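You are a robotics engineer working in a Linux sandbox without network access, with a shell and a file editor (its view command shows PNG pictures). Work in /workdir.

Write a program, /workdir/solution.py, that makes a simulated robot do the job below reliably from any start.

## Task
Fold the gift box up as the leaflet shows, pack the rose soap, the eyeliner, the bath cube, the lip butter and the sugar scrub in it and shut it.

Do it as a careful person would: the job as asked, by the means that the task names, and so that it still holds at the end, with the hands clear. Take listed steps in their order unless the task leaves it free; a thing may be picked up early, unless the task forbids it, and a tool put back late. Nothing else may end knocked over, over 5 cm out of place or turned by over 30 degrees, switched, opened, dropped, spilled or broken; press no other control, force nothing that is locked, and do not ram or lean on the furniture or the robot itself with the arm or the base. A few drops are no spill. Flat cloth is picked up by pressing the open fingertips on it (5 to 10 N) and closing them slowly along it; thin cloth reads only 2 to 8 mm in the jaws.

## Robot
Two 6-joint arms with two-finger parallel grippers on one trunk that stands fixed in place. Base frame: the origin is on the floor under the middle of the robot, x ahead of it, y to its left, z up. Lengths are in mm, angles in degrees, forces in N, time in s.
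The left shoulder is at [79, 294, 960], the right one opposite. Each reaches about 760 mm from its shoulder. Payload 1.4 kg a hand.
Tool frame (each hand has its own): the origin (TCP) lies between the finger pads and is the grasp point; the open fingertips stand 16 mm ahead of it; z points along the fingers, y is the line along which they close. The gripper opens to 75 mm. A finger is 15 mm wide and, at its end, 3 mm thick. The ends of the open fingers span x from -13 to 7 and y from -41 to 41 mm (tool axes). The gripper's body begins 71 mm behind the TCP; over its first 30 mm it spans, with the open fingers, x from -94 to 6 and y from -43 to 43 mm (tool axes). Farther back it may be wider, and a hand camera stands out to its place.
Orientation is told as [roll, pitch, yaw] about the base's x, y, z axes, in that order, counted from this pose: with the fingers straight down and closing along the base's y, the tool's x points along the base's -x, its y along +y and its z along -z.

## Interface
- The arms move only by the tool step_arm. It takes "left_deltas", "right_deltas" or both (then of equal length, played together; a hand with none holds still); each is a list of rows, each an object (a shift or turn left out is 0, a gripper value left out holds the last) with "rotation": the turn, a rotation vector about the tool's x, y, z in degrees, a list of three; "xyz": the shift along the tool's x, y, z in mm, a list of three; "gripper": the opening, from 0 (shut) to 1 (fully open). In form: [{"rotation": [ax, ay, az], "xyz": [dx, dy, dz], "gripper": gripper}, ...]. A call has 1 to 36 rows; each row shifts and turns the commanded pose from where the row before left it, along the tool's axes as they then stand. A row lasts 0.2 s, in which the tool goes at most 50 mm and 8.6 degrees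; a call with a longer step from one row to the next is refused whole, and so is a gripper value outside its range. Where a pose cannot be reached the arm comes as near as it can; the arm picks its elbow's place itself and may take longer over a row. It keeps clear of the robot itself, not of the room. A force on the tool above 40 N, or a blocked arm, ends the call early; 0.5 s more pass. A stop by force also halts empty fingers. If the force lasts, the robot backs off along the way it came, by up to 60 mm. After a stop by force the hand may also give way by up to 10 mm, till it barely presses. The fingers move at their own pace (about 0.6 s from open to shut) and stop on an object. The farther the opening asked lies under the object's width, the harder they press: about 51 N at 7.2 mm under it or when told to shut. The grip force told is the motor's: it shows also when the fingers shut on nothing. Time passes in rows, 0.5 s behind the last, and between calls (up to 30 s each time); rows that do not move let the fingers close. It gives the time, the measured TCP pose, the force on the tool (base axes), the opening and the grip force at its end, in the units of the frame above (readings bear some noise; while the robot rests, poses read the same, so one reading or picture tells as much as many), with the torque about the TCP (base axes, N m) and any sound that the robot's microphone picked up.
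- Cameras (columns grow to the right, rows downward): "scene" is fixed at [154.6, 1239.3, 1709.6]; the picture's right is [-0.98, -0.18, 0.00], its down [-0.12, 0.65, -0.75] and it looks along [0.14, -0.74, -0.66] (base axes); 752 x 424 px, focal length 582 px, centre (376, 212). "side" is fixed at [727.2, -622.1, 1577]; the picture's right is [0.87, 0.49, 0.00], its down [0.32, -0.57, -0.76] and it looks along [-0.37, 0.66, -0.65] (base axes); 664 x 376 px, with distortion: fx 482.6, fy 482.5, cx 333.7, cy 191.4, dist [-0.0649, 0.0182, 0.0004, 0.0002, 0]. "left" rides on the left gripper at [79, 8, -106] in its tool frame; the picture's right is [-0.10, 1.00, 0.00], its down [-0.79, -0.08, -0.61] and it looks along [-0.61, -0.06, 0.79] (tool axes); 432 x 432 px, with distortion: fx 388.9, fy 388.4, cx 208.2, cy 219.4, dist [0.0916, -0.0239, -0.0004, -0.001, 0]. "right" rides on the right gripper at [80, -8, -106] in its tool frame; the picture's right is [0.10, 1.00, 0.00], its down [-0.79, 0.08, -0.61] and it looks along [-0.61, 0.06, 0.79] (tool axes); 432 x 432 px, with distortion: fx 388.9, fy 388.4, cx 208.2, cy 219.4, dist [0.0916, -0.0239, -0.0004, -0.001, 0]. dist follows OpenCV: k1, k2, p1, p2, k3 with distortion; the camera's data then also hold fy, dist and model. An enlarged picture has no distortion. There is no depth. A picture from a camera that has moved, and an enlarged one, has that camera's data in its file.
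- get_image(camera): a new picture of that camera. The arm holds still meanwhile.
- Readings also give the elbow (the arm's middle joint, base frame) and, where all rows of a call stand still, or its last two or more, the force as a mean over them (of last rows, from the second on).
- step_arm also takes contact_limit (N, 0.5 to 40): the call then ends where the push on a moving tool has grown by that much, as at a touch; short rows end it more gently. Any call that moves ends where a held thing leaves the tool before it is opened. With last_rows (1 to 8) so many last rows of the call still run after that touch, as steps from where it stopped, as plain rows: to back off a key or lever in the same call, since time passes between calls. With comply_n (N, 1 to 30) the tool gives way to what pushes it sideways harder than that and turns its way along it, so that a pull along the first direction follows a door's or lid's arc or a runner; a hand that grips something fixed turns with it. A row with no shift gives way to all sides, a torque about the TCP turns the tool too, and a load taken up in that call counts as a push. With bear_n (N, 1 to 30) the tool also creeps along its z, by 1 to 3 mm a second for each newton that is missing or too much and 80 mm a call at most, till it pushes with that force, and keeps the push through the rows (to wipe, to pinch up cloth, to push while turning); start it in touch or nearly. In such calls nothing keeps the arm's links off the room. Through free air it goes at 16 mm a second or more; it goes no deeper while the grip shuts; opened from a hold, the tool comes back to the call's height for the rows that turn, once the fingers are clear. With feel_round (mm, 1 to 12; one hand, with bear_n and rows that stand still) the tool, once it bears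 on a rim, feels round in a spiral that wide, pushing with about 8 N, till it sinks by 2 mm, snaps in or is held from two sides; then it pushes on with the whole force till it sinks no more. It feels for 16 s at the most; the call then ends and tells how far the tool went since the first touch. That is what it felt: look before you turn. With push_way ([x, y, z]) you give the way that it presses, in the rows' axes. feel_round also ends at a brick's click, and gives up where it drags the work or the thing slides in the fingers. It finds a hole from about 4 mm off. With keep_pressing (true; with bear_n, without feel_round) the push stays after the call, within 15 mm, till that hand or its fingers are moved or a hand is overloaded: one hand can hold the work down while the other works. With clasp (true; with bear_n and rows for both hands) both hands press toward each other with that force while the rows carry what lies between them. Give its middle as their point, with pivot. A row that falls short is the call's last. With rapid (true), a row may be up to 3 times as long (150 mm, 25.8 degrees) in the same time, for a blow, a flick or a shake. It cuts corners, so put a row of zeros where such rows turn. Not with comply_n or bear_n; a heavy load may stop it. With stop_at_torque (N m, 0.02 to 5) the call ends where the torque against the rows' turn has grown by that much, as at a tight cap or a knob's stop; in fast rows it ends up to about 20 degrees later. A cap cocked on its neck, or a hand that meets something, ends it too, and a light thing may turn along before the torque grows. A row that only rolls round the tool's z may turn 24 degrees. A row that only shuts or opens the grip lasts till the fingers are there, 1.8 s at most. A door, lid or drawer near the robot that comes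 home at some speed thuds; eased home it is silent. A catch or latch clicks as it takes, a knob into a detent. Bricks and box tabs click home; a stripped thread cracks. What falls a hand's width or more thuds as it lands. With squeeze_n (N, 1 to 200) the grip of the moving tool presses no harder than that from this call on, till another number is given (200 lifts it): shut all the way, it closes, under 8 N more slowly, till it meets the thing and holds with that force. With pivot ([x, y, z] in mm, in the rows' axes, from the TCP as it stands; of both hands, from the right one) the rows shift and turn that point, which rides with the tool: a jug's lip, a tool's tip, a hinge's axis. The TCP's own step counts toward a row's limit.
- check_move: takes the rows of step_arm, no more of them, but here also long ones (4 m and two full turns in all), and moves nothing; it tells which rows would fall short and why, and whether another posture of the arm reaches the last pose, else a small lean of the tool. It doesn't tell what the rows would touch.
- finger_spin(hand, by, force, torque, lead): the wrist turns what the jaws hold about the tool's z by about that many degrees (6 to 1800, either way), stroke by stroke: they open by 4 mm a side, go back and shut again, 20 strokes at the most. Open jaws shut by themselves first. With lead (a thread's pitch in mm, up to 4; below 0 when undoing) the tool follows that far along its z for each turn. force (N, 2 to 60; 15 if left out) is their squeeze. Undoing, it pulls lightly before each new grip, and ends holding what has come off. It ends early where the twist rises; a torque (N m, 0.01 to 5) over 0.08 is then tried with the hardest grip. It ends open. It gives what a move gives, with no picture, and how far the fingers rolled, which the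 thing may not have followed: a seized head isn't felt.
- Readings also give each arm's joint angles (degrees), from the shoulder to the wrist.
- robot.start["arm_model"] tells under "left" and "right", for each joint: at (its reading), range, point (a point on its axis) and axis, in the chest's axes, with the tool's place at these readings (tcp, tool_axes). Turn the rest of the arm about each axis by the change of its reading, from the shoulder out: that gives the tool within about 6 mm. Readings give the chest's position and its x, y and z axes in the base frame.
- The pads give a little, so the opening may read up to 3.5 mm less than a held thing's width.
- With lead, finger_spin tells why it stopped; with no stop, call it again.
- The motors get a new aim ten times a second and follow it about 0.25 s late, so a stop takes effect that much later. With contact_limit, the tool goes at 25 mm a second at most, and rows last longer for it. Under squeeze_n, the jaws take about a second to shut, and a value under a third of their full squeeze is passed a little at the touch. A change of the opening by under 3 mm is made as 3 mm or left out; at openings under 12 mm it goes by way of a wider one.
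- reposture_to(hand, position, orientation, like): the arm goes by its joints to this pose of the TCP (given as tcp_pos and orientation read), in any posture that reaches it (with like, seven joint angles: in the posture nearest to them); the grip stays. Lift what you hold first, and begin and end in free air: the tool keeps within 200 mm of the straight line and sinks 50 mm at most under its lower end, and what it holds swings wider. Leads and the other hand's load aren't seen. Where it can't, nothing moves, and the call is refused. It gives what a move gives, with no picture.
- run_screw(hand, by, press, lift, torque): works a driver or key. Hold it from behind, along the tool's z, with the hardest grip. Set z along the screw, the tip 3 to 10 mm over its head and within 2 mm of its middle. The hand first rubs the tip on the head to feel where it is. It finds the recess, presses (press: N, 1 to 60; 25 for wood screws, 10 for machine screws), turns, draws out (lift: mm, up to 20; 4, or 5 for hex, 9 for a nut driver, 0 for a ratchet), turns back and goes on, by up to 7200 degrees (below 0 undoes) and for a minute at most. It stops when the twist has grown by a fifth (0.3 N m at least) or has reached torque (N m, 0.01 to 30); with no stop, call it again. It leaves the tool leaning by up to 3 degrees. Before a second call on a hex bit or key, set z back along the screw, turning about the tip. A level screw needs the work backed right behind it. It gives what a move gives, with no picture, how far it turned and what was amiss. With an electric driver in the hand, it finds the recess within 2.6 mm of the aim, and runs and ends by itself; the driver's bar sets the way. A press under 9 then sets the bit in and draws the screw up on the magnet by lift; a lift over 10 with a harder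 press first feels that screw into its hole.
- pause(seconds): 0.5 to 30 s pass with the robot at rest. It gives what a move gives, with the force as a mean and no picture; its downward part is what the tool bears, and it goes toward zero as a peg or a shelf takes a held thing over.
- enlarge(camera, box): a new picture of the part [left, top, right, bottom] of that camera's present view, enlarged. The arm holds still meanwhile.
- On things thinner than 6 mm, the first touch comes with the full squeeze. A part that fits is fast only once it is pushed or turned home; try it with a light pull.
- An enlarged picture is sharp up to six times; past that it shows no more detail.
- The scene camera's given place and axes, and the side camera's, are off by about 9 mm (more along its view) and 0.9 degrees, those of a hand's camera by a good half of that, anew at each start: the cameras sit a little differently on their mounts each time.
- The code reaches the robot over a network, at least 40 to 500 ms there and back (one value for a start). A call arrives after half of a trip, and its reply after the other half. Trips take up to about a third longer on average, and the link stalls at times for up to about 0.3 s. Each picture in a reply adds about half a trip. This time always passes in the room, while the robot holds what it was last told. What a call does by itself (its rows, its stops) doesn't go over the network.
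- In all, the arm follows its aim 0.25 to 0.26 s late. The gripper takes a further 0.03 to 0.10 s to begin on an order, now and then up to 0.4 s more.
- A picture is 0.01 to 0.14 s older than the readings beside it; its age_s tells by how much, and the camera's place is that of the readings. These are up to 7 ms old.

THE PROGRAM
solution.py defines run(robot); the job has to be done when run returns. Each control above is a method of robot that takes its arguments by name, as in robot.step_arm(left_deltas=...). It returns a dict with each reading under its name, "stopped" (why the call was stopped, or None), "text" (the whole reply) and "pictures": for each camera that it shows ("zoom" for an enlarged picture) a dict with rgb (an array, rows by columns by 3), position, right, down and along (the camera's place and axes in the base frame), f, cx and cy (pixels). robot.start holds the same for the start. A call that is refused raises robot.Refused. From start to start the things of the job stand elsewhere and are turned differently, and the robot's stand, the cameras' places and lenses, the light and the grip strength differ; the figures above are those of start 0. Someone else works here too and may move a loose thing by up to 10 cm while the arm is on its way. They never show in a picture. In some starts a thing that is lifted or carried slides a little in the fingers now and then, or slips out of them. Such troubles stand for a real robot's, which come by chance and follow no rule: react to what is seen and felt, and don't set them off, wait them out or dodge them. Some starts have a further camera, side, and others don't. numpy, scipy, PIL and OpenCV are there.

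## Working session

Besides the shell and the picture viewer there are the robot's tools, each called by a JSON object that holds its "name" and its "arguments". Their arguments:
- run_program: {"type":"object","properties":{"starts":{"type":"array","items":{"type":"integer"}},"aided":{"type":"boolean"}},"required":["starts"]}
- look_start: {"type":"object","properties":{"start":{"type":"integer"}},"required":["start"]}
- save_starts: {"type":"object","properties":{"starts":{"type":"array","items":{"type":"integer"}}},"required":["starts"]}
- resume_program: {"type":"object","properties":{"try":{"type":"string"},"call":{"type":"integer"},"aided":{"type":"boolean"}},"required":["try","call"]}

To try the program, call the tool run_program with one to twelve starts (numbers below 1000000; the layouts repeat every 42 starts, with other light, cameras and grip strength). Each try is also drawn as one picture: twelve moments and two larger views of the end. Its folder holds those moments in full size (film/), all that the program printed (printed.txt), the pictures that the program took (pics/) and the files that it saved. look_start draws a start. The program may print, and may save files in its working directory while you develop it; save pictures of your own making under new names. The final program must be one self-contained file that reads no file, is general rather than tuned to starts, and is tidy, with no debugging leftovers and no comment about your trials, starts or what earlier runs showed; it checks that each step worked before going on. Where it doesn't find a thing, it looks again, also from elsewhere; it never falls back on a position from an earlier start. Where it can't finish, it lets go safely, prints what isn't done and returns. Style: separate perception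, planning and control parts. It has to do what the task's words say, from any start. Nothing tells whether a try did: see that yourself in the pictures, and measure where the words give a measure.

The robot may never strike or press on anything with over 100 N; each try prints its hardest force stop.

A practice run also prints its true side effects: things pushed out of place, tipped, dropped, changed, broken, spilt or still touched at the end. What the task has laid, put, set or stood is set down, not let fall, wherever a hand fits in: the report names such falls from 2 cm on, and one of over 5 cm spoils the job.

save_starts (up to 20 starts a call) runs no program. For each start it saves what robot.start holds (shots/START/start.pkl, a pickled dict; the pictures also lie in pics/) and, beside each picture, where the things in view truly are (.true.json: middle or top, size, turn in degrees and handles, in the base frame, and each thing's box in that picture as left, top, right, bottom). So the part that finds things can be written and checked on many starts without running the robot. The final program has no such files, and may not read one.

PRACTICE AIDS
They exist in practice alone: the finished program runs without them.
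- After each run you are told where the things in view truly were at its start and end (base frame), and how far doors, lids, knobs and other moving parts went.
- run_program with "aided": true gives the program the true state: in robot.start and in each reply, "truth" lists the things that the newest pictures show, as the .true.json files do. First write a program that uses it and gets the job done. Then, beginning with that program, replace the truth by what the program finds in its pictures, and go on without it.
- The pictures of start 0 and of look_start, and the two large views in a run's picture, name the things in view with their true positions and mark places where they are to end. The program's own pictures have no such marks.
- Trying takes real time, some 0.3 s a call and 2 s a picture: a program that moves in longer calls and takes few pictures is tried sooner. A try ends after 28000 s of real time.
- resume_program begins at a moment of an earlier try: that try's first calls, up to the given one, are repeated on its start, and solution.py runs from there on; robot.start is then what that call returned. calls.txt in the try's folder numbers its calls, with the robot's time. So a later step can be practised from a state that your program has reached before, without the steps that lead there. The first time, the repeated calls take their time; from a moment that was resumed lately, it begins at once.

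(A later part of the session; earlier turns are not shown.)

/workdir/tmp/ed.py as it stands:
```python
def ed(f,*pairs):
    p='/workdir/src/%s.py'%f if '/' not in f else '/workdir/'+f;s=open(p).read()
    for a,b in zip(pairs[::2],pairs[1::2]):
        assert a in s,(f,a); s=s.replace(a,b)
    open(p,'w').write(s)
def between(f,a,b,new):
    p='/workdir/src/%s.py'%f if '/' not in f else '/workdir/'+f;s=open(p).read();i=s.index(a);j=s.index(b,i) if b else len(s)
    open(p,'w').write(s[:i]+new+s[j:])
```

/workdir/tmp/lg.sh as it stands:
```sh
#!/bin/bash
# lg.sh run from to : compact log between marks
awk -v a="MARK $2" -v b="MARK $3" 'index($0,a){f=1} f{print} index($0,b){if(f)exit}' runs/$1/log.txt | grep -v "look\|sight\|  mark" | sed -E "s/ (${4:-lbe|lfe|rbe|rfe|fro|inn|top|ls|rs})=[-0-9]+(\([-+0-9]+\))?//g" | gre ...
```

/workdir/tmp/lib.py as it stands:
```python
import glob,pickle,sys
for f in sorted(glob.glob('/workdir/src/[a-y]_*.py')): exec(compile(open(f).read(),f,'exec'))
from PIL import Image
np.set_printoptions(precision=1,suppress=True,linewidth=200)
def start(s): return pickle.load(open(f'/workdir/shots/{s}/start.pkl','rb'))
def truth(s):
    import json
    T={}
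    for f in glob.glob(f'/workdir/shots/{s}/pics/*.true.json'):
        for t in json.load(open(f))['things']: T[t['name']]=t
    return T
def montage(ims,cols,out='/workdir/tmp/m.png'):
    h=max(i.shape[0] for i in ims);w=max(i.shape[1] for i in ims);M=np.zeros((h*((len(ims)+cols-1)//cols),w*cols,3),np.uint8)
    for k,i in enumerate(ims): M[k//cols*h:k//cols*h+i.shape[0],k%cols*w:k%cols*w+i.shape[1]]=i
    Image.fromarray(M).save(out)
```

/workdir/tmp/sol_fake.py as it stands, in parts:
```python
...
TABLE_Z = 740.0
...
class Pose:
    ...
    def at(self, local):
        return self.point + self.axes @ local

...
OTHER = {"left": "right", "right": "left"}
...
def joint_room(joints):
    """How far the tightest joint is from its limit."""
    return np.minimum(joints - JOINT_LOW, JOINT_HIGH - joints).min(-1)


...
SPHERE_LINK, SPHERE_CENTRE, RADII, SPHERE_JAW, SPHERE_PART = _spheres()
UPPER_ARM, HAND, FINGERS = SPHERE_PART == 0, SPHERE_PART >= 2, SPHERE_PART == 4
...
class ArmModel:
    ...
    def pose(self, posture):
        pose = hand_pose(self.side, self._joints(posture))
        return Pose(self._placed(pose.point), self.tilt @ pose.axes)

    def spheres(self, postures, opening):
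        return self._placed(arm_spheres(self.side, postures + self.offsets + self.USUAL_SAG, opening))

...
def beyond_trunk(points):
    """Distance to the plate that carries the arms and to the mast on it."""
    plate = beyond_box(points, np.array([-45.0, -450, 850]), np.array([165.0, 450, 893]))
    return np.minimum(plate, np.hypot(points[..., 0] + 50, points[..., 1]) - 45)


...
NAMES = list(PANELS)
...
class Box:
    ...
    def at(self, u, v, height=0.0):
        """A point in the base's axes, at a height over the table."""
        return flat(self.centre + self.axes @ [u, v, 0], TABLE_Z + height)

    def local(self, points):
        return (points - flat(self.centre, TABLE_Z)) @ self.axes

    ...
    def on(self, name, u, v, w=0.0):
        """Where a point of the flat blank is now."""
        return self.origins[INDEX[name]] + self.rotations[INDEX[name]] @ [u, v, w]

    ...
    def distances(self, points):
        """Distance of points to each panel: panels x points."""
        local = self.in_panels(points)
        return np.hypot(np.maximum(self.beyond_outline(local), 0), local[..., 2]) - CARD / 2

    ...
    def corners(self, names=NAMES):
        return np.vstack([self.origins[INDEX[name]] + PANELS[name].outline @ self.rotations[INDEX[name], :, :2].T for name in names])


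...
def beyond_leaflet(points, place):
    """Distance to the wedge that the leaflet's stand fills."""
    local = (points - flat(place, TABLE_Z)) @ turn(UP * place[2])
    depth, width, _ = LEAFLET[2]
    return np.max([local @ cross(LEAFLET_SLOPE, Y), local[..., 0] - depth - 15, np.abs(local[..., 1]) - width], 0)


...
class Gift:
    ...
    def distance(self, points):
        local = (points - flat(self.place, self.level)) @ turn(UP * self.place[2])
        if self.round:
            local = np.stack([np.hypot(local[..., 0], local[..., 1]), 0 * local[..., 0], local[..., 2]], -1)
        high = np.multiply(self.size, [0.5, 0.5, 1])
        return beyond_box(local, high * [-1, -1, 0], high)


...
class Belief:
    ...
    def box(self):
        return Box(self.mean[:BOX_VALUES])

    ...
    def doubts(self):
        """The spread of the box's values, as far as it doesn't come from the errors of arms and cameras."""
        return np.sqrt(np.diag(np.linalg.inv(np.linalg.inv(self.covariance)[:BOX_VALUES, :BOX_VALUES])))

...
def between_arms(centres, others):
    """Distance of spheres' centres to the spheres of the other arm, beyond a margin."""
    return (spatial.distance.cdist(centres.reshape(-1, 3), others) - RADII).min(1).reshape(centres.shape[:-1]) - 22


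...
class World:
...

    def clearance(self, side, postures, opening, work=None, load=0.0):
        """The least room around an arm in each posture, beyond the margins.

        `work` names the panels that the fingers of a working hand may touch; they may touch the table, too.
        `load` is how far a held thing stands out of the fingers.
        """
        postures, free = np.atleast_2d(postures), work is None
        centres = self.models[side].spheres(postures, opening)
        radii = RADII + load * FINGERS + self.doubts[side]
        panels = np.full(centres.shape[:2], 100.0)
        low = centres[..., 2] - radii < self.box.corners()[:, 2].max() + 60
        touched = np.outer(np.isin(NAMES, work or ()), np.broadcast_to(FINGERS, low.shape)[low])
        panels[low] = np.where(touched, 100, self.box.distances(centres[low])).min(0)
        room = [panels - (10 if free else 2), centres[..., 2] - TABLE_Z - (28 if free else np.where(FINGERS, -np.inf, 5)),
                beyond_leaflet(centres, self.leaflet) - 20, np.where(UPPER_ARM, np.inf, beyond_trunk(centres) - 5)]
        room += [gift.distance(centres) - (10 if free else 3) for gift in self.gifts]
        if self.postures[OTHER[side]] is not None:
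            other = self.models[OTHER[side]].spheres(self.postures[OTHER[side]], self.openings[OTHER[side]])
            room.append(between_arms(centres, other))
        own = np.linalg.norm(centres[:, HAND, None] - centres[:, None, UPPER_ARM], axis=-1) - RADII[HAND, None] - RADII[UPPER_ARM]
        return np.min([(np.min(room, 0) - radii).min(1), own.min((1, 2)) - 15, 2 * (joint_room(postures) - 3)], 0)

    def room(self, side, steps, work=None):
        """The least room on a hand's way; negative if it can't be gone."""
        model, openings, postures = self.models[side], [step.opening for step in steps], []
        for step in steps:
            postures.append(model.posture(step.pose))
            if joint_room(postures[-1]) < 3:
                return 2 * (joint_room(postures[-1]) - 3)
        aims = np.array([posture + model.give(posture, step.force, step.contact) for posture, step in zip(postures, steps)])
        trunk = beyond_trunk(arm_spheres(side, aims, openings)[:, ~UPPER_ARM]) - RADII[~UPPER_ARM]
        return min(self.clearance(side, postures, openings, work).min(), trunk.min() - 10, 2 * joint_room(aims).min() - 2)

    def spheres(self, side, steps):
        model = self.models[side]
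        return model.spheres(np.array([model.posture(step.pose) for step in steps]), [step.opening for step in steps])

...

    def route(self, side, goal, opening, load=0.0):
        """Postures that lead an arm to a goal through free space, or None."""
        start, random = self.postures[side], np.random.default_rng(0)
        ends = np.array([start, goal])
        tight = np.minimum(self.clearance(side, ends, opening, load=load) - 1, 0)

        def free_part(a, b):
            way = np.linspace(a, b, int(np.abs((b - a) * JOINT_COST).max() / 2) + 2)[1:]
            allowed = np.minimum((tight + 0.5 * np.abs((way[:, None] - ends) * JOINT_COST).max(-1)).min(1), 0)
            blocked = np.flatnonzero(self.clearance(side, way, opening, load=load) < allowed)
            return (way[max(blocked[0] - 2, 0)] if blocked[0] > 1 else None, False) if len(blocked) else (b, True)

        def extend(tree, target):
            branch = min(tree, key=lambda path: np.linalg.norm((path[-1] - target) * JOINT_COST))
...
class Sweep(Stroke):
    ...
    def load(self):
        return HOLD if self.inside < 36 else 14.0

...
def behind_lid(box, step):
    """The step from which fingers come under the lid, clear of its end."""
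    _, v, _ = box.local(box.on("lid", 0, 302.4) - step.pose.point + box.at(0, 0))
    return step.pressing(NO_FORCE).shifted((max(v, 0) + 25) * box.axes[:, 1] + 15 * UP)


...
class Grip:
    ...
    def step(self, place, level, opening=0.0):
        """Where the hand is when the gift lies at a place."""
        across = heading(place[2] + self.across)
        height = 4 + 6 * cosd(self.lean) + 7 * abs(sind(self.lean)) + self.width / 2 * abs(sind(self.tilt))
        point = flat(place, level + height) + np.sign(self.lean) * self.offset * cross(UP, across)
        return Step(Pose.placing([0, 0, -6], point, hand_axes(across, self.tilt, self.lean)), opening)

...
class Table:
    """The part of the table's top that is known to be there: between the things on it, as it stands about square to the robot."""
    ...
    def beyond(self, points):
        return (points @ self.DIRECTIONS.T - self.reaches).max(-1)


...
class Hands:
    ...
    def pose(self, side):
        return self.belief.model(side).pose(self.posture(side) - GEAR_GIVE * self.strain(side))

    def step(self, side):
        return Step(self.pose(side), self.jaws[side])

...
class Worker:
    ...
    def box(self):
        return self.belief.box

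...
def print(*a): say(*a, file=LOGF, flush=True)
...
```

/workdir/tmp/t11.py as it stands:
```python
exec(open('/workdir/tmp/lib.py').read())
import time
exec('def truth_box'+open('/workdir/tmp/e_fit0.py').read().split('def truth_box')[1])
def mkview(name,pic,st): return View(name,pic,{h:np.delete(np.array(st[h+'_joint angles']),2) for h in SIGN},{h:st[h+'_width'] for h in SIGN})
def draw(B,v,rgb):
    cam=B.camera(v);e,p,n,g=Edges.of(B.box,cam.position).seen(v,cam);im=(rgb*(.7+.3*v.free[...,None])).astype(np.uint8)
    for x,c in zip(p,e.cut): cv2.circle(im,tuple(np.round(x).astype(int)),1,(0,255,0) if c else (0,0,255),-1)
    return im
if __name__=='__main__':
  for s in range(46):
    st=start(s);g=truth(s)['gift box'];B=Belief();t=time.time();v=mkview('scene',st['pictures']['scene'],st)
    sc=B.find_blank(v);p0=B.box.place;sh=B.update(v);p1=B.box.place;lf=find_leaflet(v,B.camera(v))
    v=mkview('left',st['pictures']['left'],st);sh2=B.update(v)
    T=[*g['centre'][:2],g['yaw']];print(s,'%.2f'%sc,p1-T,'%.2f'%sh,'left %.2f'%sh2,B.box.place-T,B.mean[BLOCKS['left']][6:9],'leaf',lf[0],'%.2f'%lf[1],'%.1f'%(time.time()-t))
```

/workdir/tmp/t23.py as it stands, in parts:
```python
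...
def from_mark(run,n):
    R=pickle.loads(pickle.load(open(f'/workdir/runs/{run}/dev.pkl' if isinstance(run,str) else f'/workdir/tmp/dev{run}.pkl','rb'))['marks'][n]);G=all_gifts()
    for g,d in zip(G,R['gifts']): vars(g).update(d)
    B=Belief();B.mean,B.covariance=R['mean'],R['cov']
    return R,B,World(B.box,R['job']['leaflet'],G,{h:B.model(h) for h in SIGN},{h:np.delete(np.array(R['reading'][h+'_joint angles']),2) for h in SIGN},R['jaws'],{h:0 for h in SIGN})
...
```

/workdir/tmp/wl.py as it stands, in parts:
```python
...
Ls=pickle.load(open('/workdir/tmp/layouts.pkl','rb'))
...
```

```bash
cd /workdir; cat dev2/harness.py dev2/common.py; sed -n 78,92p src/e_belief.py; cat tmp/fake.py
```

```text
# ---------------- dev harness ----------------
import pickle, time, traceback, sys
np.set_printoptions(precision=1, suppress=True, linewidth=200)
LOGF = open('log.txt', 'w'); say = print
def print(*a): say(*a, file=LOGF, flush=True)
DEV = dict(calls=0, views=[], marks={}, log=[], truth={})
def tname(n): return n.replace('gift box ','').replace(' wall','').replace('wall ','').replace('lid wing','wing').replace('lid flap','tuck')
def short(n): return ''.join(w[0] for w in n.split()) if ' ' in n else n[:3]
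_call0 = Hands._call
def _call(self, tool, **a):
    if self.reading['time'] > 3200: raise RuntimeError('dev time limit')
    r = _call0(self, tool, **a); DEV['calls'] += 1
    for t in r.get('truth') or []: DEV['truth'][tname(t['name'])] = dict(t, call=DEV['calls'])
    DEV['log'].append(dict(call=DEV['calls'], tool=tool, r={k: v for k, v in self.reading.items() if k not in ('pictures', 'arm_model')}))
    if r.get('stopped') or 'out of reach' in r.get('text', ''): print('  STOP', DEV['calls'], str(r['stopped'])[:90], [x[:150] for x in r['text'].split('\n') if 'reach' in x])
    snd = [x for x in r.get('text', '').split('\n') if any(w in x.lower() for w in ('sound', 'click', 'thud', 'heard'))]
    if snd: print('  SOUND', DEV['calls'], snd)
    return r
Hands._call = _call
def tangles(): return {n: t['now'] for n, t in DEV['truth'].items() if 'now' in t}
def tplace():
    g = DEV['truth'].get('gift box'); return np.array([*g['centre'][:2], g['yaw']]) if g else np.zeros(3)
def tstr():
    g = DEV['truth'].get('gift box')
    if not g: return ''
    return '%d,%d,%d%s ' % (*tplace(), ' T%d' % g['tilt'] if g['tilt'] else '') + ' '.join('%s=%.0f%s' % (short(n), a, '' if DEV['truth'][n]['call'] == DEV['calls'] else '?') for n, a in sorted(tangles().items()) if abs(a) > 1.5 and (DEV['truth'][n]['call'] == DEV['calls'] or VERBOSE > 1))
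def show(job, side, tag=''):
    h = job.hands; P = h.pose(side); p = job.box.local(P.point); y = P.axes[:, 1]
    print(' ', tag, '#%d t%.0f' % (DEV['calls'], h.reading['time']), side[0], p, 'tilt%.1f' % np.degrees(np.arcsin(y[2] * np.sign(y @ (P.point - job.box.centre)))), 'F', np.round(h.reading[side + '_wrist_force']).astype(int), 'w%.1f/%.0f g%.0f' % (h.width(side), h.jaws[side], h.reading[side + '_grip_force']), '|', tstr())
VERBOSE = 1
JOB = []
_follow0 = Hands.follow
def _follow(self, ways, **k):
    r = _follow0(self, ways, **k)
    if JOB and VERBOSE > 0 and max(map(len, ways.values())) > 2:
        for side in ways: show(JOB[0], side, sys._getframe(1).f_code.co_name[:6])
    return r
Hands.follow = _follow
_play0 = Hands._play
def _play(self, ways, **k):
    r = _play0(self, ways, **k)
    if not r and 'body' in self.reading['text']:
        for side, w in ways.items():
            d = np.array([beyond_trunk(arm_spheres(side, a, o))[~UPPER_ARM] - RADII[~UPPER_ARM] for a, o in w]); i = d.min(0).argmin()
            print('   trunk', d.min(1), 'sphere', (SPHERE_CENTRE[~UPPER_ARM][i] - ZERO_HAND.point) @ ZERO_HAND.axes, SPHERE_LINK[~UPPER_ARM][i], 'aim', w[-1][0])
    return r
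Hands._play = _play
_view0 = Hands._view
def _view(self, name, picture):
    v = _view0(self, name, picture); v.call = DEV['calls']; v.meta = {k: x for k, x in picture.items() if k != 'rgb'}; v.jpg = cv2.imencode('.png', picture['rgb'])[1]
    return v
Hands._view = _view
_update0 = Belief.update
def _update(self, view, *a, **k):
    rec = dict(call=view.call, name=view.name, meta=view.meta, png=view.jpg, postures=view.postures, openings=view.openings, mean=self.mean.copy(), cov=self.covariance.copy(), args=(a, k), group=DEV.get('group'), truth=copy.deepcopy(DEV['truth']))
    DEV['views'].append(rec); s = _update0(self, view, *a, **k); rec['after'] = self.mean.copy(); rec['share'] = s
    if VERBOSE > 0:
        T = tangles(); d = ' '.join('%s%+.0f' % (short(n), self.box[n] - T[n]) for n in T if n in INDEX and DEV['truth'][n]['call'] == DEV['calls'] and abs(self.box[n] - T[n]) > 4)
        print('  look #%d %s %.2f' % (view.call, view.name, s), self.box.place - tplace(), d)
    return s
Belief.update = _update
def mark(job, tag, quiet=False):
    h = job.hands
    DEV['marks'][DEV['calls']] = pickle.dumps(dict(tag=tag, mean=job.belief.mean, cov=job.belief.covariance, aims=h.aims, trims=h.trims, jaws=h.jaws, truth=DEV['truth'],
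        reading={k: v for k, v in h.reading.items() if k not in ('pictures', 'arm_model', 'truth')}, start=DEV['start'],
        gifts=[dict(vars(g)) for g in job.gifts], table=job.table and job.table.reaches, job={k: v for k, v in vars(job).items() if k not in ('belief', 'hands', 'gifts', 'table') and not callable(v)}))
    if quiet: return print('  mark', DEV['calls'])
    print('MARK', tag, DEV['calls'], 't%.0f' % h.reading['time'], 'wall%.0f cpu%.0f' % (time.time() - T0, time.process_time()), tstr())
T0 = time.time()
class _Start:
    def __init__(s, robot, start): s.robot, s.start, s.Refused = robot, start, robot.Refused
    def __getattr__(s, k): return getattr(s.robot, k)
def begin(robot, cls):
    if RESUME is None:
        st = robot.start
        DEV['start'] = {**{k: v for k, v in st.items() if k not in ('pictures', 'arm_model', 'truth')}, 'pictures': {n: {**p, 'rgb': p['rgb'].shape} for n, p in st['pictures'].items()}}
        for t in st.get('truth') or []: DEV['truth'][tname(t['name'])] = dict(t, call=0)
        return cls(robot)
    R = pickle.loads(RESUME[1]); DEV['calls'] = RESUME[0]; DEV['start'] = R['start']; DEV['truth'] = R['truth']
    job = cls(_Start(robot, {**R['start'], 'pictures': {n: {**p, 'rgb': np.zeros(p['rgb'], np.uint8)} for n, p in R['start']['pictures'].items()}}))
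    h = job.hands; h.reading.update(R['reading']); h.reading.update(robot.start); h.aims, h.trims, h.jaws = R['aims'], R['trims'], R['jaws']
    job.belief.mean, job.belief.covariance = R['mean'], R['cov']; vars(job).update(R['job'])
    job.table = Table.__new__(Table); job.table.reaches = R['table']
    for g, d in zip(job.gifts, R['gifts']): vars(g).update(d)
    return job
def true_gifts(job):
    for g in job.gifts:
        t = DEV['truth'].get(g.name)
        if t: g.place = np.array([*t['centre'][:2], t['yaw']]) + np.r_[(job.box.place - tplace())[:2], 0]; g.level = t['foot_top_z'][0]
def true_angles(job, spread=2):
    for n, a in tangles().items():
        if n in INDEX and abs(job.box[n] - a) > 1.5 and DEV['truth'][n]['call'] == DEV['calls']: job.belief.expect_angle(n, a, spread)
def dump():
    pickle.dump({k: DEV[k] for k in ('views', 'marks', 'log')}, open('dev.pkl', 'wb'))
def wrap_run(body, cls):
    def run(robot):
        try: JOB.append(begin(robot, cls)); body(JOB[0])
        except Exception: print(traceback.format_exc()); say(traceback.format_exc()[-300:])
        finally: dump()
    return run
def snap(job, name, tag, box=None):
    h = job.hands; r = h._call('enlarge', camera=name, box=box) if box else h._call('get_image', camera=name)
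    DEV['snaps'] = DEV.get('snaps', 0) + 1
    cv2.imwrite('s%03d_%s.png' % (DEV['snaps'], tag), r['pictures']['zoom' if box else name]['rgb'][..., ::-1])
def mstr(job, m):
    if isinstance(m, Stroke): return '%s %s a%.0f in%.0f top%d lean%d K%.1f' % (type(m).__name__, short(m.flap.creases[-1]), m.angle, m.inside, m.top, m.lean, job.world.stiffness(m.side, m.start))
    p = m.steps[0].pose; return '%s at %s z %s x %s c%.0f' % (m.side[0], job.box.local(p.point).astype(int), np.round(p.axes[:, 2] @ job.box.axes, 1), np.round(p.axes[:, 0] @ job.box.axes, 1), m.cost)
def hook(cls, name, before=None, after=None):
    f = getattr(cls, name)
    def g(job, *a, **k):
        t = time.process_time()
        if before: before(job, *a)
        r = f(job, *a, **k)
        if after: after(job, r, time.process_time() - t, *a)
        return r
    setattr(cls, name, g)
def fresh(): return {n: a for n, a in tangles().items() if n in INDEX and DEV['truth'][n]['call'] > DEV.get('since', 0)}
RESCUE = False
def _inspect(job, reach=0.0):
    DEV['since'] = DEV['calls']; DEV['group'] = DEV['calls']; err = None
    try: _inspect0(job, reach)
    except Trouble as e: err = e
    DEV['group'] = None; T = fresh(); bad = {n: job.box[n] - a for n, a in T.items() if abs(job.box[n] - a) > 5}; d = job.box.place - tplace()
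    print('SEEN', 'n%d' % sum(v['call'] > DEV['since'] for v in DEV['views']), '%d,%d,%d' % tuple(job.box.place), ' '.join('%s=%.0f' % (short(n), job.box[n]) + ('(%+.0f)' % (job.box[n] - T[n]) if abs(job.box[n] - T.get(n, job.box[n])) > 2 else '') for n in sorted(NAMES[1:]) if abs(job.box[n]) > 5 or n in bad))
    if T and (bad or err or np.abs(d).max() > 20):
        print('WRONG', err, bad, d)
        if RESCUE:
            for n, a in T.items():
                if n in bad or job.belief.spread(n) > 3: job.belief.expect_angle(n, a, 1.5)
            job.belief.expect_place(tplace() + getattr(job, 'off', 0), 3, 1); job.look('scene'); job.look_well(job.idle, (220, 380)); err = None
    elif T: job.off = d
    if err: raise err
    if not job.busy: mark(job, 'seen', True)
_inspect0 = Worker.inspect; Worker.inspect = _inspect
_init0 = Trouble.__init__
def _tinit(self, *a): Exception.__init__(self, *a); print('TROUBLE', DEV['calls'], *a)
Trouble.__init__ = _tinit
TASKS = 'find_box find_gifts fold_sides fold_ears roll_front fold_lid_flaps raise_back pack shut'.split()
for _n in TASKS: hook(Folder, _n, after=lambda job, r, t, n=_n: mark(job, n))
hook(Folder, 'arrange', after=lambda job, r, t, p, work: print('PLAN', DEV['calls'], '%.0fs' % t, ' | '.join(mstr(job, m) for m in r)))
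hook(Folder, 'slide', before=lambda job, m: print('SLIDE', job.box.place, m.boxes[-1].place, m.work[:1], mstr(job, m)))
def gerr(job, g, place):
    t = DEV['truth'].get(g.name)
    return '' if not t or place is None else 'err %s tilt %s z%.0f' % (np.r_[place[:2] - t['centre'][:2] - getattr(job, 'off', np.zeros(3))[:2], 0 if g.round else wrap(place[2] - t['yaw'], 180)].astype(int), t['tilt'], t['foot_top_z'][0])
def _sight(job, r, t, g, view):
    print('  sight #%d' % view.call, view.name, short(g.name), '%.2f' % r[0], None if r[1] is None else r[1].astype(int), gerr(job, g, r[1]))
    DEV['views'].append(dict(call=view.call, name=view.name, meta=view.meta, png=view.jpg, postures=view.postures, openings=view.openings, mean=job.belief.mean.copy(), cov=job.belief.covariance.copy(), truth=copy.deepcopy(DEV['truth']), gift=g.name, leaflet=job.leaflet, found=r))
hook(Carrier, 'sight', after=_sight)
hook(Carrier, 'reach_for', after=lambda job, r, t, g, *a: print('CARRY', DEV['calls'], g.name, r[0].side, r[0].across, r[0].lean, g.place.astype(int), r[1].astype(int)))
hook(Carrier, 'carry', after=lambda job, *a: mark(job, 'carried', True))
hook(Hands, 'grip', after=lambda h, r, t, side, o: show(JOB[0], side, 'grip'))
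_run0 = run
def whole(skip=(), stop=None):
    def body(job):
        globals()['Folder'] = lambda robot: job
        for n in list(skip) + (TASKS[TASKS.index(stop):] if stop else []): setattr(job, n, lambda: None)
        _run0(job.hands.robot); print('END t%.0f' % job.hands.reading['time'], tstr())
    return wrap_run(body, Folder)
        points, outward = outline_of(Box.blank(0, 0, 0), UP * 1e5, None, 3)
        place, score = np.array([430.0, 200, 0]), 0
        for inset, reach, step in ((22, (240, 360, 180), (30, 30, 9)), (8, (32, 32, 9), (8, 8, 3))):
            places = grid(place, reach, step)
            scores = card_scores(view, camera, points, inset * outward, places)
            place, score = places[scores.argmax()], scores.max()
        self.mean[:3] = place
        return score

    def update(self, view, reach=0.0):
        """Fit a picture; gives the share of the expected edges that it shows. A poor fit changes nothing.

        The box is first searched for, as far as the doubt about it goes and `reach` beyond.
        """
        self.mask(view)
# dry run with a perfect fake robot (no pictures of use)
import sys,runpy,pickle,numpy as np,os,json,glob
os.chdir('/workdir/tmp')
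G=runpy.run_path(os.environ.get('SOL','/workdir/solution.py'));G=G['Hands'].__init__.__globals__
s=int(sys.argv[1]);st=pickle.load(open(f'/workdir/shots/{s}/start.pkl','rb'))
T={}
for f in glob.glob(f'/workdir/shots/{s}/pics/*.true.json'):
    for t in json.load(open(f))['things']: T[t['name']]=t
st['truth']=list(T.values())
class R:
    Refused=RuntimeError
    def __init__(s):
        s.start=st;s.r={k:v for k,v in st.items() if k not in('pictures','truth')};s.r['stopped']=None;s.r['text']=''
        if G.get('RESUME'): s.r.update(pickle.loads(G['RESUME'][1])['reading']);s.start=dict(s.r)
        s.p={h:G['hand_pose'](h,np.delete(np.array(s.r[h+'_joint angles']),2)).backed(16) for h in('left','right')}
    def step_arm(s,**k):
        for h in s.p:
            rows=k.get(h+'_deltas',[]);assert len(rows)<=36
            for r in rows:
                p=s.p[h];s.p[h]=G['Pose'](p.at(np.array(r['xyz'])),p.axes@G['turn'](r.get('rotation',[0,0,0])))
                if 'gripper' in r: s.r[h+'_width']=max(75*r['gripper'],R.floor)
                q=G['solve_joints'](h,s.p[h].backed(-16));s.r[h+'_joint angles']=list(np.insert(q,2,0))
                if G['joint_room'](q)<0: print('LIMIT',q)
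        s.r['time']+=.2*max(len(k.get(h+'_deltas',[])) for h in s.p)+.7;return dict(s.r)
    def get_image(s,camera): return dict(s.r,pictures={camera:st['pictures'][camera]})
    def enlarge(s,camera,box): return dict(s.r,pictures={'zoom':st['pictures'][camera]})
    def pause(s,seconds): return dict(s.r)
def _look(job,name,reach=0):
    B=job.belief;n=G['BOX_VALUES'];B.covariance[:n]=0;B.covariance[:,:n]=0;B.loosen(np.arange(n),np.ones(n)*.5);return .9
G['Worker'].look=_look;G['RESCUE']=False;G['fresh']=lambda:{}
def _sight(job,g,view):
    if g.place is not None: return 1,g.place,g.level
    t=T[g.name];return 1,np.array([*t['centre'][:2],t['yaw']])+np.r_[(job.box.place-G['tplace']())[:2],0],740.
G['Carrier'].sight=_sight
_r=G['Carrier'].reach_for
def _rf(job,*a):
    p=_r(job,*a);R.floor=p[0].width;return p
G['Carrier'].reach_for=_rf;R.floor=0
G['hook'](G['Carrier'],'carry',after=lambda*a:setattr(R,'floor',0))
def _ck(h,*a): h.clicks+=1
G['hook'](G['Hands'],'grip',after=_ck)
if len(sys.argv)>2: G['Worker'].look_well=lambda job,*a:_look(job,0)
G['LOGF']=open('/workdir/tmp/log%d.txt'%s,'w')
G['dump']=lambda:pickle.dump(dict(marks=G['DEV']['marks']),open('/workdir/tmp/dev%d.pkl'%s,'wb'))
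G['run'](R())
```

```bash
cd /workdir; cat dev2/x11.py; bash tmp/lg.sh 050_start75 roll_front shut | head -30; cat tmp/all42.sh tmp/sum42.py; cat tmp/why.py
```

```text
VERBOSE = 0
def variant(stroke, inside=2.0, load=21.0, squeeze=14.0, mode='base', dip=0.0):
    class V(Pry):
        @property
        def first_tilt(self): return -np.degrees(CARD / (self.span + 7)) - dip
        def parts(self):
            L = self.load; gripped = self.at(self.first_tilt, self.span, L); s0 = self.start.pressing(-L * UP)
            on = lambda s, k: replace(s, contact=s.contact * [1, k, 1])
            shut = lambda way: [replace(s, opening=self.span - 18) for s in way]
            tilts = shut([self.at(t, self.span - 2, L) for t in (0, 4, 8, 9)])
            if mode == 'base': return [self.press() + shut([s0, gripped]), shut(gripped.line(on(gripped, -1), 2) + on(gripped, -1).line(gripped, 2)), tilts]
            if mode == 'noseat': return [self.press() + shut([s0, gripped]), tilts]
            if mode == 'mid': return [[on(s, 0.3) for s in self.press()] + shut([on(s0, 0.3), on(gripped, 0.3), gripped]), tilts]
            if mode == 'slow': return [self.press() + shut([s0, gripped]), shut(gripped.line(on(gripped, -1), 2) + [on(gripped, -1)] * 3 + on(gripped, -1).line(gripped, 2) + [gripped] * 3), tilts]
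    V.inside, V.load, V.squeeze = inside, load, squeeze
    return V(**vars(stroke))
VARS = 3 * [dict(), dict(inside=5), dict(inside=8), dict(inside=5, squeeze=11), dict(inside=5, load=27), dict(inside=5, mode='noseat'), dict(inside=3, soft=1)]
def body(job):
    job.find_box(); true_gifts(job); h = job.hands; mark(job, 'find')
    print(job.belief.mean[BLOCKS['left']])
    n = 0
    for name in ('left side', 'left wing', 'right side', 'right wing'):
        flap = FLAPS[name]
        if plan_stroke(job.world, flap).cost > 45 or n == 3: continue
        n += 1
        for v in VARS:
            v = dict(v); tag = str(v); soft = v.pop('soft', 0)
            p = plan_stroke(job.world, flap)
            if not p.moves: break
            st = variant(p.moves[0], **v); side = st.side
            job.approach(st); job.look(side); st = st.renewed(job.box)
            rise = h.touch(side, st.start); st = replace(st, hinge=st.hinge + UP * rise)
            out = ['%s K%.1f l%d rise%.1f a%.1f' % (short(name), job.world.stiffness(side, st.start), st.lean, rise, tangles().get(name, -9)), tag]
            for k, way in enumerate([st.parts()[0], sum(st.parts()[1:], [])] if soft else [sum(st.parts(), [])]):
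                ok = h.insist({side: way}, squeeze_n=7 if soft and not k else st.squeeze)
                P = h.pose(side); A = P.at([0, -st.flip * h.width(side) / 2, 0]); Bp = P.at([0, st.flip * h.width(side) / 2, 0])
                out.append('| a%.1f w%+.1f g%.0f Fz%.0f Au%.1f zA%.1f zB%.1f' % (tangles().get(name, -9), h.width(side) - st.length, h.reading[side + '_grip_force'], h.reading[side + '_wrist_force'][2], (A - st.hinge) @ st.outward, A[2] - 740 - rise, Bp[2] - 740 - rise))
                if not ok: break
            print(*out)
            opened = st.at(9, JAWS)
            h.insist({side: [opened.pressing(-7 * UP)] * 3 + [opened] + opened.line(replace(st.hover, opening=JAWS), 4)}, squeeze_n=200)
            job.busy.discard(side); job.belief.expect({name: (tangles().get(name, 0), 0.5)})
run = wrap_run(body, Folder)
MARK roll_front 377 t750 wall2012 cpu187 438,94,21
PLAN 377 0s Pry lw a0 in2 top45 lean-15 K2.8
  insist #383 t763 l [-106.2  225.4   14.7] tilt47.4 F [-7 -4  9] w28.9/29 g0 | 412,71,18 T15 bac=-3 lid=-2
  insist #384 t766 l [-102.   242.    74.3] tilt-3.1 F [ 1 -1 -1] w74.5/75 g0 | 407,80,14
SEEN n5 408,77,13
PLAN 393 0s Pry lw a1 in2 top45 lean-15 K3.3
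  SOUND 399 ['heard: thud, thud']
  insist #399 t803 l [-100.4  214.5    4.7] tilt46.3 F [-7 -8 11] w29.2/29 g0 | 294,210,17 
  insist #400 t806 l [-100.8  243.8   72.1] tilt-2.9 F [ 2 -1  0] w74.5/75 g0 | 294,210,17 
TROUBLE 421 the box can't be made out
SEEN n13 408,77,13 lw=15
TROUBLE 444 the box can't be made out
SEEN n13 408,77,13 lw=15
TROUBLE 467 the box can't be made out
SEEN n13 408,77,13 lw=15
TROUBLE 490 the box can't be made out
SEEN n13 408,77,13 lw=15
Not done: fold the lid's flaps, fold the back wall up, pack the gifts, shut the lid, draw the hands back. Reason: the box can't be made out.
END t1014 294,210,17 
cd /workdir; for s in "$@"; do echo $s; done | OMP_NUM_THREADS=1 xargs -P2 -I{} python3 tmp/fake.py {} q >/dev/null 2>&1
import re,sys
for s in map(int,sys.argv[1:]):
    o=[]
    for l in open(f'/workdir/tmp/log{s}.txt'):
        if l.startswith('SLIDE'): o.append(('P' if 'side' in l else 'F')+','.join('%d'%float(x) for x in re.findall(r'\[([^]]*)\]',l)[1].split()))
        elif l.startswith('CARRY'): o.append('c' if ' right ' in l else 'L')
        elif l.startswith('MARK') and 'find' not in l: o.append('|')
        elif l.startswith(('TROUBLE','Traceb')): o.append('!'+l.strip()[-32:]);break
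        elif l.startswith('END'): o.append(l.split()[1])
    print(s,' '.join(o).replace('c c','cc').replace('c c','cc'))
exec(open('/workdir/tmp/t23.py').read().split('if __name__')[0])
def why(w,side,step,work=()):
    m=w.models[side];q=m.posture(step.pose);c=m.spheres(q,step.opening);out={'joint':2*(joint_room(q)-3)}
    d=w.box.distances(c)-RADII
    for i,n in enumerate(NAMES): out[n]=(d[i][~FINGERS] if n in work else d[i]).min()-2
    out['table']=(c[:,2]-TABLE_Z-RADII)[~FINGERS].min()-5;out['leaf']=(beyond_leaflet(c,w.leaflet)-RADII).min()-20;out['trunk']=(beyond_trunk(c)-RADII)[~UPPER_ARM].min()-5
    for g in w.gifts: out[g.name]=(g.distance(c)-RADII).min()-3
    if w.postures[OTHER[side]] is not None: out['arm']=(between_arms(c,w.models[OTHER[side]].spheres(w.postures[OTHER[side]],w.openings[OTHER[side]]))-RADII).min()
    return {k:int(v) for k,v in out.items() if v<2},q
```

```bash
cd /workdir; cat > tmp/e1.py <<'EOF'
import sys; sys.path.insert(0,'/workdir/tmp')
from ed import *
# 1. rooms per thing
between('g_paths','    def clearance(self','    def room(self','''    def rooms(self, side, postures, opening, work=None, load=0.0):
        """The room between an arm and each panel or other thing, beyond the margins: things x postures.

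        `work` names the panels that the fingers of a working hand may touch; they may touch the table, too.
        `load` is how far a held thing stands out of the fingers.
        """
        postures, free = np.atleast_2d(postures), work is None
        centres = self.models[side].spheres(postures, opening)
        radii = RADII + load * FINGERS + self.doubts[side]
        panels = np.full((len(NAMES), *centres.shape[:2]), 100.0)
        low = centres[..., 2] - radii < self.box.corners()[:, 2].max() + 60
        touched = np.outer(np.isin(NAMES, work or ()), np.broadcast_to(FINGERS, low.shape)[low])
        panels[:, low] = np.where(touched, 100, self.box.distances(centres[low]))
        room = [*panels - (10 if free else 2), centres[..., 2] - TABLE_Z - (28 if free else np.where(FINGERS, -np.inf, 5)),
                beyond_leaflet(centres, self.leaflet) - 20, np.where(UPPER_ARM, np.inf, beyond_trunk(centres) - 5)]
        room += [gift.distance(centres) - (10 if free else 3) for gift in self.gifts]
        if self.postures[OTHER[side]] is not None:
            other = self.models[OTHER[side]].spheres(self.postures[OTHER[side]], self.openings[OTHER[side]])
            room.append(between_arms(centres, other))
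        own = np.linalg.norm(centres[:, HAND, None] - centres[:, None, UPPER_ARM], axis=-1) - RADII[HAND, None] - RADII[UPPER_ARM]
        return np.vstack([(room - radii).min(2), own.min((1, 2)) - 15, 2 * (joint_room(postures) - 3)])

    def clearance(self, side, postures, opening, work=None):
        return self.rooms(side, postures, opening, work).min(0)

''')
ed('g_paths','''        tight = np.minimum(self.clearance(side, ends, opening, load=load) - 1, 0)
''','''        tight = np.minimum(self.rooms(side, ends, opening) - 1, 0)[:, None]
''','''.max(-1)).min(1), 0)
            blocked = np.flatnonzero(self.clearance(side, way, opening, load=load) < allowed)''','''.max(-1)).min(2), 0)
            blocked = np.flatnonzero((self.rooms(side, way, opening) < allowed).any(0))''',
'def route(self, side, goal, opening, load=0.0):','def route(self, side, goal, opening):',
'"""Postures that lead an arm to a goal through free space, or None."""','"""Postures that lead an arm to a goal through free space, or None. Near its ends it may be as close to a thing as they are."""',
'def rooms(self, side, postures, opening, work=None, load=0.0):','def rooms(self, side, postures, opening, work=None):',
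'''        `load` is how far a held thing stands out of the fingers.
''','','RADII + load * FINGERS + self.doubts','RADII + self.doubts')
ed('j_lid','''    _, v, _ = box.local(box.on("lid", 0, 302.4) - step.pose.point + box.at(0, 0))
''','''    v = ((box.corners() - step.pose.point) @ box.axes[:, 1]).max()
''')
EOF
python3 tmp/e1.py; grep -n "load=" src/*.py; grep -n "World(" src/*.py tmp/*.py dev2/*.py; cat tmp/t23.py | head -30; cat tmp/wl.py
```

```text
src/h_folds.py:66:    def at(self, tilt, width, load=0.0):
src/m_job.py:35:        return World(self.box, self.leaflet, [gift for gift in self.gifts if gift.place is not None],
tmp/sol_fake.py:2352:        return World(self.box, self.leaflet, [gift for gift in self.gifts if gift.place is not None],
tmp/t19.py:14:    return World(Box.blank(*L['box']).bent(k),L['leaflet'],G,{h:ArmModel(h,np.zeros(17)) for h in SIGN},{h:PARKED for h in SIGN},{h:75. for h in SIGN},{h:0 for h in SIGN})
tmp/t20.py:18:        w=World(Box.blank(x,y,yaw),np.array([2000,0,0.]),[],M,{h:PARKED for h in SIGN},{h:75. for h in SIGN},{h:0 for h in SIGN})
tmp/t23.py:6:    return R,B,World(B.box,R['job']['leaflet'],G,{h:B.model(h) for h in SIGN},{h:np.delete(np.array(R['reading'][h+'_joint angles']),2) for h in SIGN},R['jaws'],{h:0 for h in SIGN})
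tmp/t60.py:18:    W=World(B.box,r['leaflet'],[replace(o,place=tpl(r,r['near'][o.name])) for o in all_gifts() if o.name in r['near'] and o.name!=g.name],0,0,0,0)
tmp/t63.py:7:    return World(B.box,R['job']['leaflet'],gs,{h:B.model(h) for h in SIGN},{h:PARKED for h in SIGN},{h:75 for h in SIGN},{h:0 for h in SIGN}),T
tmp/t65.py:4:    T=truth(s);w=World(Box.blank(400,2000,0),LF[s],[],{h:ArmModel(h,np.zeros(17)) for h in SIGN},{h:PARKED for h in SIGN},{h:75 for h in SIGN},{h:0 for h in SIGN})
tmp/wl.py:14:    return World(Box.blank(*L['box']).bent(k),L['leaflet'],G,{h:ArmModel(h,np.zeros(17)) for h in SIGN},{h:PARKED for h in SIGN},{h:75. for h in SIGN},{h:0 for h in SIGN})
exec(open('/workdir/tmp/wl.py').read())
def from_mark(run,n):
    R=pickle.loads(pickle.load(open(f'/workdir/runs/{run}/dev.pkl' if isinstance(run,str) else f'/workdir/tmp/dev{run}.pkl','rb'))['marks'][n]);G=all_gifts()
    for g,d in zip(G,R['gifts']): vars(g).update(d)
    B=Belief();B.mean,B.covariance=R['mean'],R['cov']
    return R,B,World(B.box,R['job']['leaflet'],G,{h:B.model(h) for h in SIGN},{h:np.delete(np.array(R['reading'][h+'_joint angles']),2) for h in SIGN},R['jaws'],{h:0 for h in SIGN})
if __name__=='__main__' and len(sys.argv)==1:
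    R,B,w=from_mark('033_start4',95);print(B.mean[:16]);box=w.box
    hold,move=plan_pair(w,holds_on(box,'right',[('front',u,-120,0) for u in (0,-45,45)],22),[m for s in SIGN for m in ear_pushes(box,s,'left back ear',145)])
    for s in (move.hover,move.steps[0],move.steps[-1]): q=w.models['left'].posture(s.pose,True);print(q,hand_pose('left',q).backed(16).point,w.room('left',[s],move.work))
    fl=FLAPS['right side']
    for flip in (1,-1):
        st=Pry('left',fl,*fl.section(box),40,0,flip);print(st.angle,[w.room('left',[s],('base','right side')) for s in st.key_steps()])
exec(open('/workdir/tmp/t11.py').read().split('if __name__')[0])
import os
if not os.path.exists('/workdir/tmp/layouts.pkl'):
    Ls={}
    for s in range(42):
        st=start(s);B=Belief();v=mkview('scene',st['pictures']['scene'],st);B.find_blank(v);B.update(v);T=truth(s);g=T['gift box']
        lf=find_leaflet(v,B.camera(v))[0];lf[:2]+=np.array(g['centre'][:2])-B.box.place[:2]
        Ls[s]=dict(box=[*g['centre'][:2],g['yaw']],leaflet=lf,gifts={x.name:[*T[x.name]['centre'][:2],T[x.name]['yaw']] for x in all_gifts()})
    pickle.dump(Ls,open('/workdir/tmp/layouts.pkl','wb'))
Ls=pickle.load(open('/workdir/tmp/layouts.pkl','rb'))
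def mkworld(s,**k):
    L=Ls[s];G=all_gifts()
    for g in G: g.place=np.array(L['gifts'][g.name],float)
    return World(Box.blank(*L['box']).bent(k),L['leaflet'],G,{h:ArmModel(h,np.zeros(17)) for h in SIGN},{h:PARKED for h in SIGN},{h:75. for h in SIGN},{h:0 for h in SIGN})
```

```bash
cd /workdir; python3 - <<'EOF'
import json,glob,numpy as np
f=glob.glob('/workdir/shots/33/pics/*.true.json')
d=json.load(open(f[0]))
print(d.keys()); print([t['name'] for t in d['things']])
EOF
```

```text
dict_keys(['time_s', 'things'])
['gift box', 'rose soap', 'gift box inside', 'eyeliner', 'bath cube', 'lip butter', 'sugar scrub', 'gift box left front ear', 'gift box front wall', 'gift box wall top', 'gift box inner wall', 'gift box left side', 'gift box right front ear', 'gift box right side', 'gift box left back ear', 'gift box back wall']
```

```bash
cd /workdir; grep -n "#38[0-3] \|#39[6-9] " runs/050_start75/log.txt | cut -c1-200; python3 - <<'EOF'
import pickle,numpy as np
D=pickle.load(open('/workdir/runs/050_start75/dev.pkl','rb'))
for e in D['log']:
    if 378<=e['call']<=384 or 394<=e['call']<=400: print(e['call'],e['tool'],e['r']['left_tcp_pos'],e['r']['left_wrist_force'])
EOF
grep -h " touch " runs/050_start*/log.txt | awk '{print}' | sed -E 's/.*\[ *([-0-9.]+) +([-0-9.]+) +([-0-9.]+) *\] tilt.*/\3/' | sort -n | awk '{a[NR]=$1} END{print a[1],a[2],a[3],a[5],a[10],a[int(NR/2)],a[NR-10],NR}'
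```

```text
305:  move #380 t756 l [-101.8  243.3   15.1] tilt-3.1 F [ 0 -1  1] w54.1/54 g0 | 438,94,21 inn=90 lbe=80 lfe=90 ls=89 top=89
306:  touch #382 t758 l [-101.4  243.8    4.1] tilt-3.7 F [-1 -4 13] w53.7/54 g0 | 438,95,21 T1 inn=90 lbe=80 lfe=90 ls=89 top=89
307:  insist #383 t763 l [-106.2  225.4   14.7] tilt47.4 F [-7 -4  9] w28.9/29 g0 | 412,71,18 T15 bac=-3 fro=90 inn=90 lbe=80 lid=-2 top=89
318:  move #396 t795 l [-102.7  242.6   13.1] tilt-3.6 F [-1  1  1] w54.7/54 g0 | 407,80,14 lbe=80 lfe=90 ls=89 top=89
319:  touch #398 t797 l [-101.4  243.2    1.5] tilt-2.8 F [-1 -1  8] w54.4/54 g0 | 402,80,15 T22 lbe=80 lfe=90 ls=89 lid=-3 top=89
321:  insist #399 t803 l [-100.4  214.5    4.7] tilt46.3 F [-7 -8 11] w29.2/29 g0 | 294,210,17 
378 step_arm [260.8, 282.8, 832.0] [0.6, 0.2, -0.1]
379 get_image [260.8, 282.8, 832.0] [0.6, 0.2, -0.1]
380 step_arm [260.2, 283.2, 770.4] [-0.4, -1.0, 0.6]
381 step_arm [259.7, 283.3, 768.4] [0.1, -0.5, 1.1]
382 step_arm [260.1, 284.9, 759.7] [-1.0, -4.0, 13.0]
383 step_arm [279.8, 269.7, 766.2] [-7.4, -4.5, 9.0]
384 step_arm [261.1, 282.8, 831.0] [1.3, -0.6, -1.4]
394 step_arm [253.8, 289.1, 830.9] [0.9, -0.9, 0.0]
395 get_image [253.8, 289.1, 830.9] [0.9, -0.9, 0.0]
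396 step_arm [252.9, 289.6, 768.1] [-1.2, 0.7, 1.3]
397 step_arm [252.8, 290.5, 766.9] [-0.6, -0.6, 0.5]
398 step_arm [253.0, 290.4, 756.8] [-0.9, -0.9, 7.6]
399 step_arm [277.8, 266.3, 757.5] [-7.4, -8.3, 10.8]
400 step_arm [254.3, 290.4, 828.1] [2.5, -1.1, -0.1]
1. 1.2 1.3 1.5 1.7 4.4 52.9 532
```

```bash
cd /workdir; head -12 tmp/t11.py; cat > tmp/t80.py <<'EOF'
exec(open('/workdir/tmp/t23.py').read().split('if __name__')[0])
R,B,w=from_mark('050_start75',377)
T=Table.__new__(Table);T.reaches=R['table']
print(T.beyond(w.box.at(-76.8,237)),T.beyond(w.box.at(-76.8,212)),T.beyond(w.box.corners(['base'])),Ls[33])
EOF
python3 tmp/t80.py; ls shots/33/pics
```

```text
exec(open('/workdir/tmp/lib.py').read())
import time
exec('def truth_box'+open('/workdir/tmp/e_fit0.py').read().split('def truth_box')[1])
def mkview(name,pic,st): return View(name,pic,{h:np.delete(np.array(st[h+'_joint angles']),2) for h in SIGN},{h:st[h+'_width'] for h in SIGN})
def draw(B,v,rgb):
    cam=B.camera(v);e,p,n,g=Edges.of(B.box,cam.position).seen(v,cam);im=(rgb*(.7+.3*v.free[...,None])).astype(np.uint8)
    for x,c in zip(p,e.cut): cv2.circle(im,tuple(np.round(x).astype(int)),1,(0,255,0) if c else (0,0,255),-1)
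    return im
if __name__=='__main__':
  for s in range(46):
    st=start(s);g=truth(s)['gift box'];B=Belief();t=time.time();v=mkview('scene',st['pictures']['scene'],st)
    sc=B.find_blank(v);p0=B.box.place;sh=B.update(v);p1=B.box.place;lf=find_leaflet(v,B.camera(v))
55.801995824093694 47.04088859594589 [ -48.6 -158.6 -145.2    7.5] {'box': [427.0, 309.0, -5.0], 'leaflet': array([743.5, 332.1,  11.5]), 'gifts': {'rose soap': [697.0, 54.0, 131.0], 'eyeliner': [639.0, -104.0, -115.0], 'bath cube': [442.0, 40.0, 156.0], 'lip butter': [360.0, -131.0, -77.0], 'sugar scrub': [590.0, 80.0, 50.0]}}
000_left.json
000_left.png
000_left.true.json
000_right.json
000_right.png
000_right.true.json
000_scene.json
000_scene.png
000_scene.true.json
000_side.json
000_side.png
000_side.true.json
```

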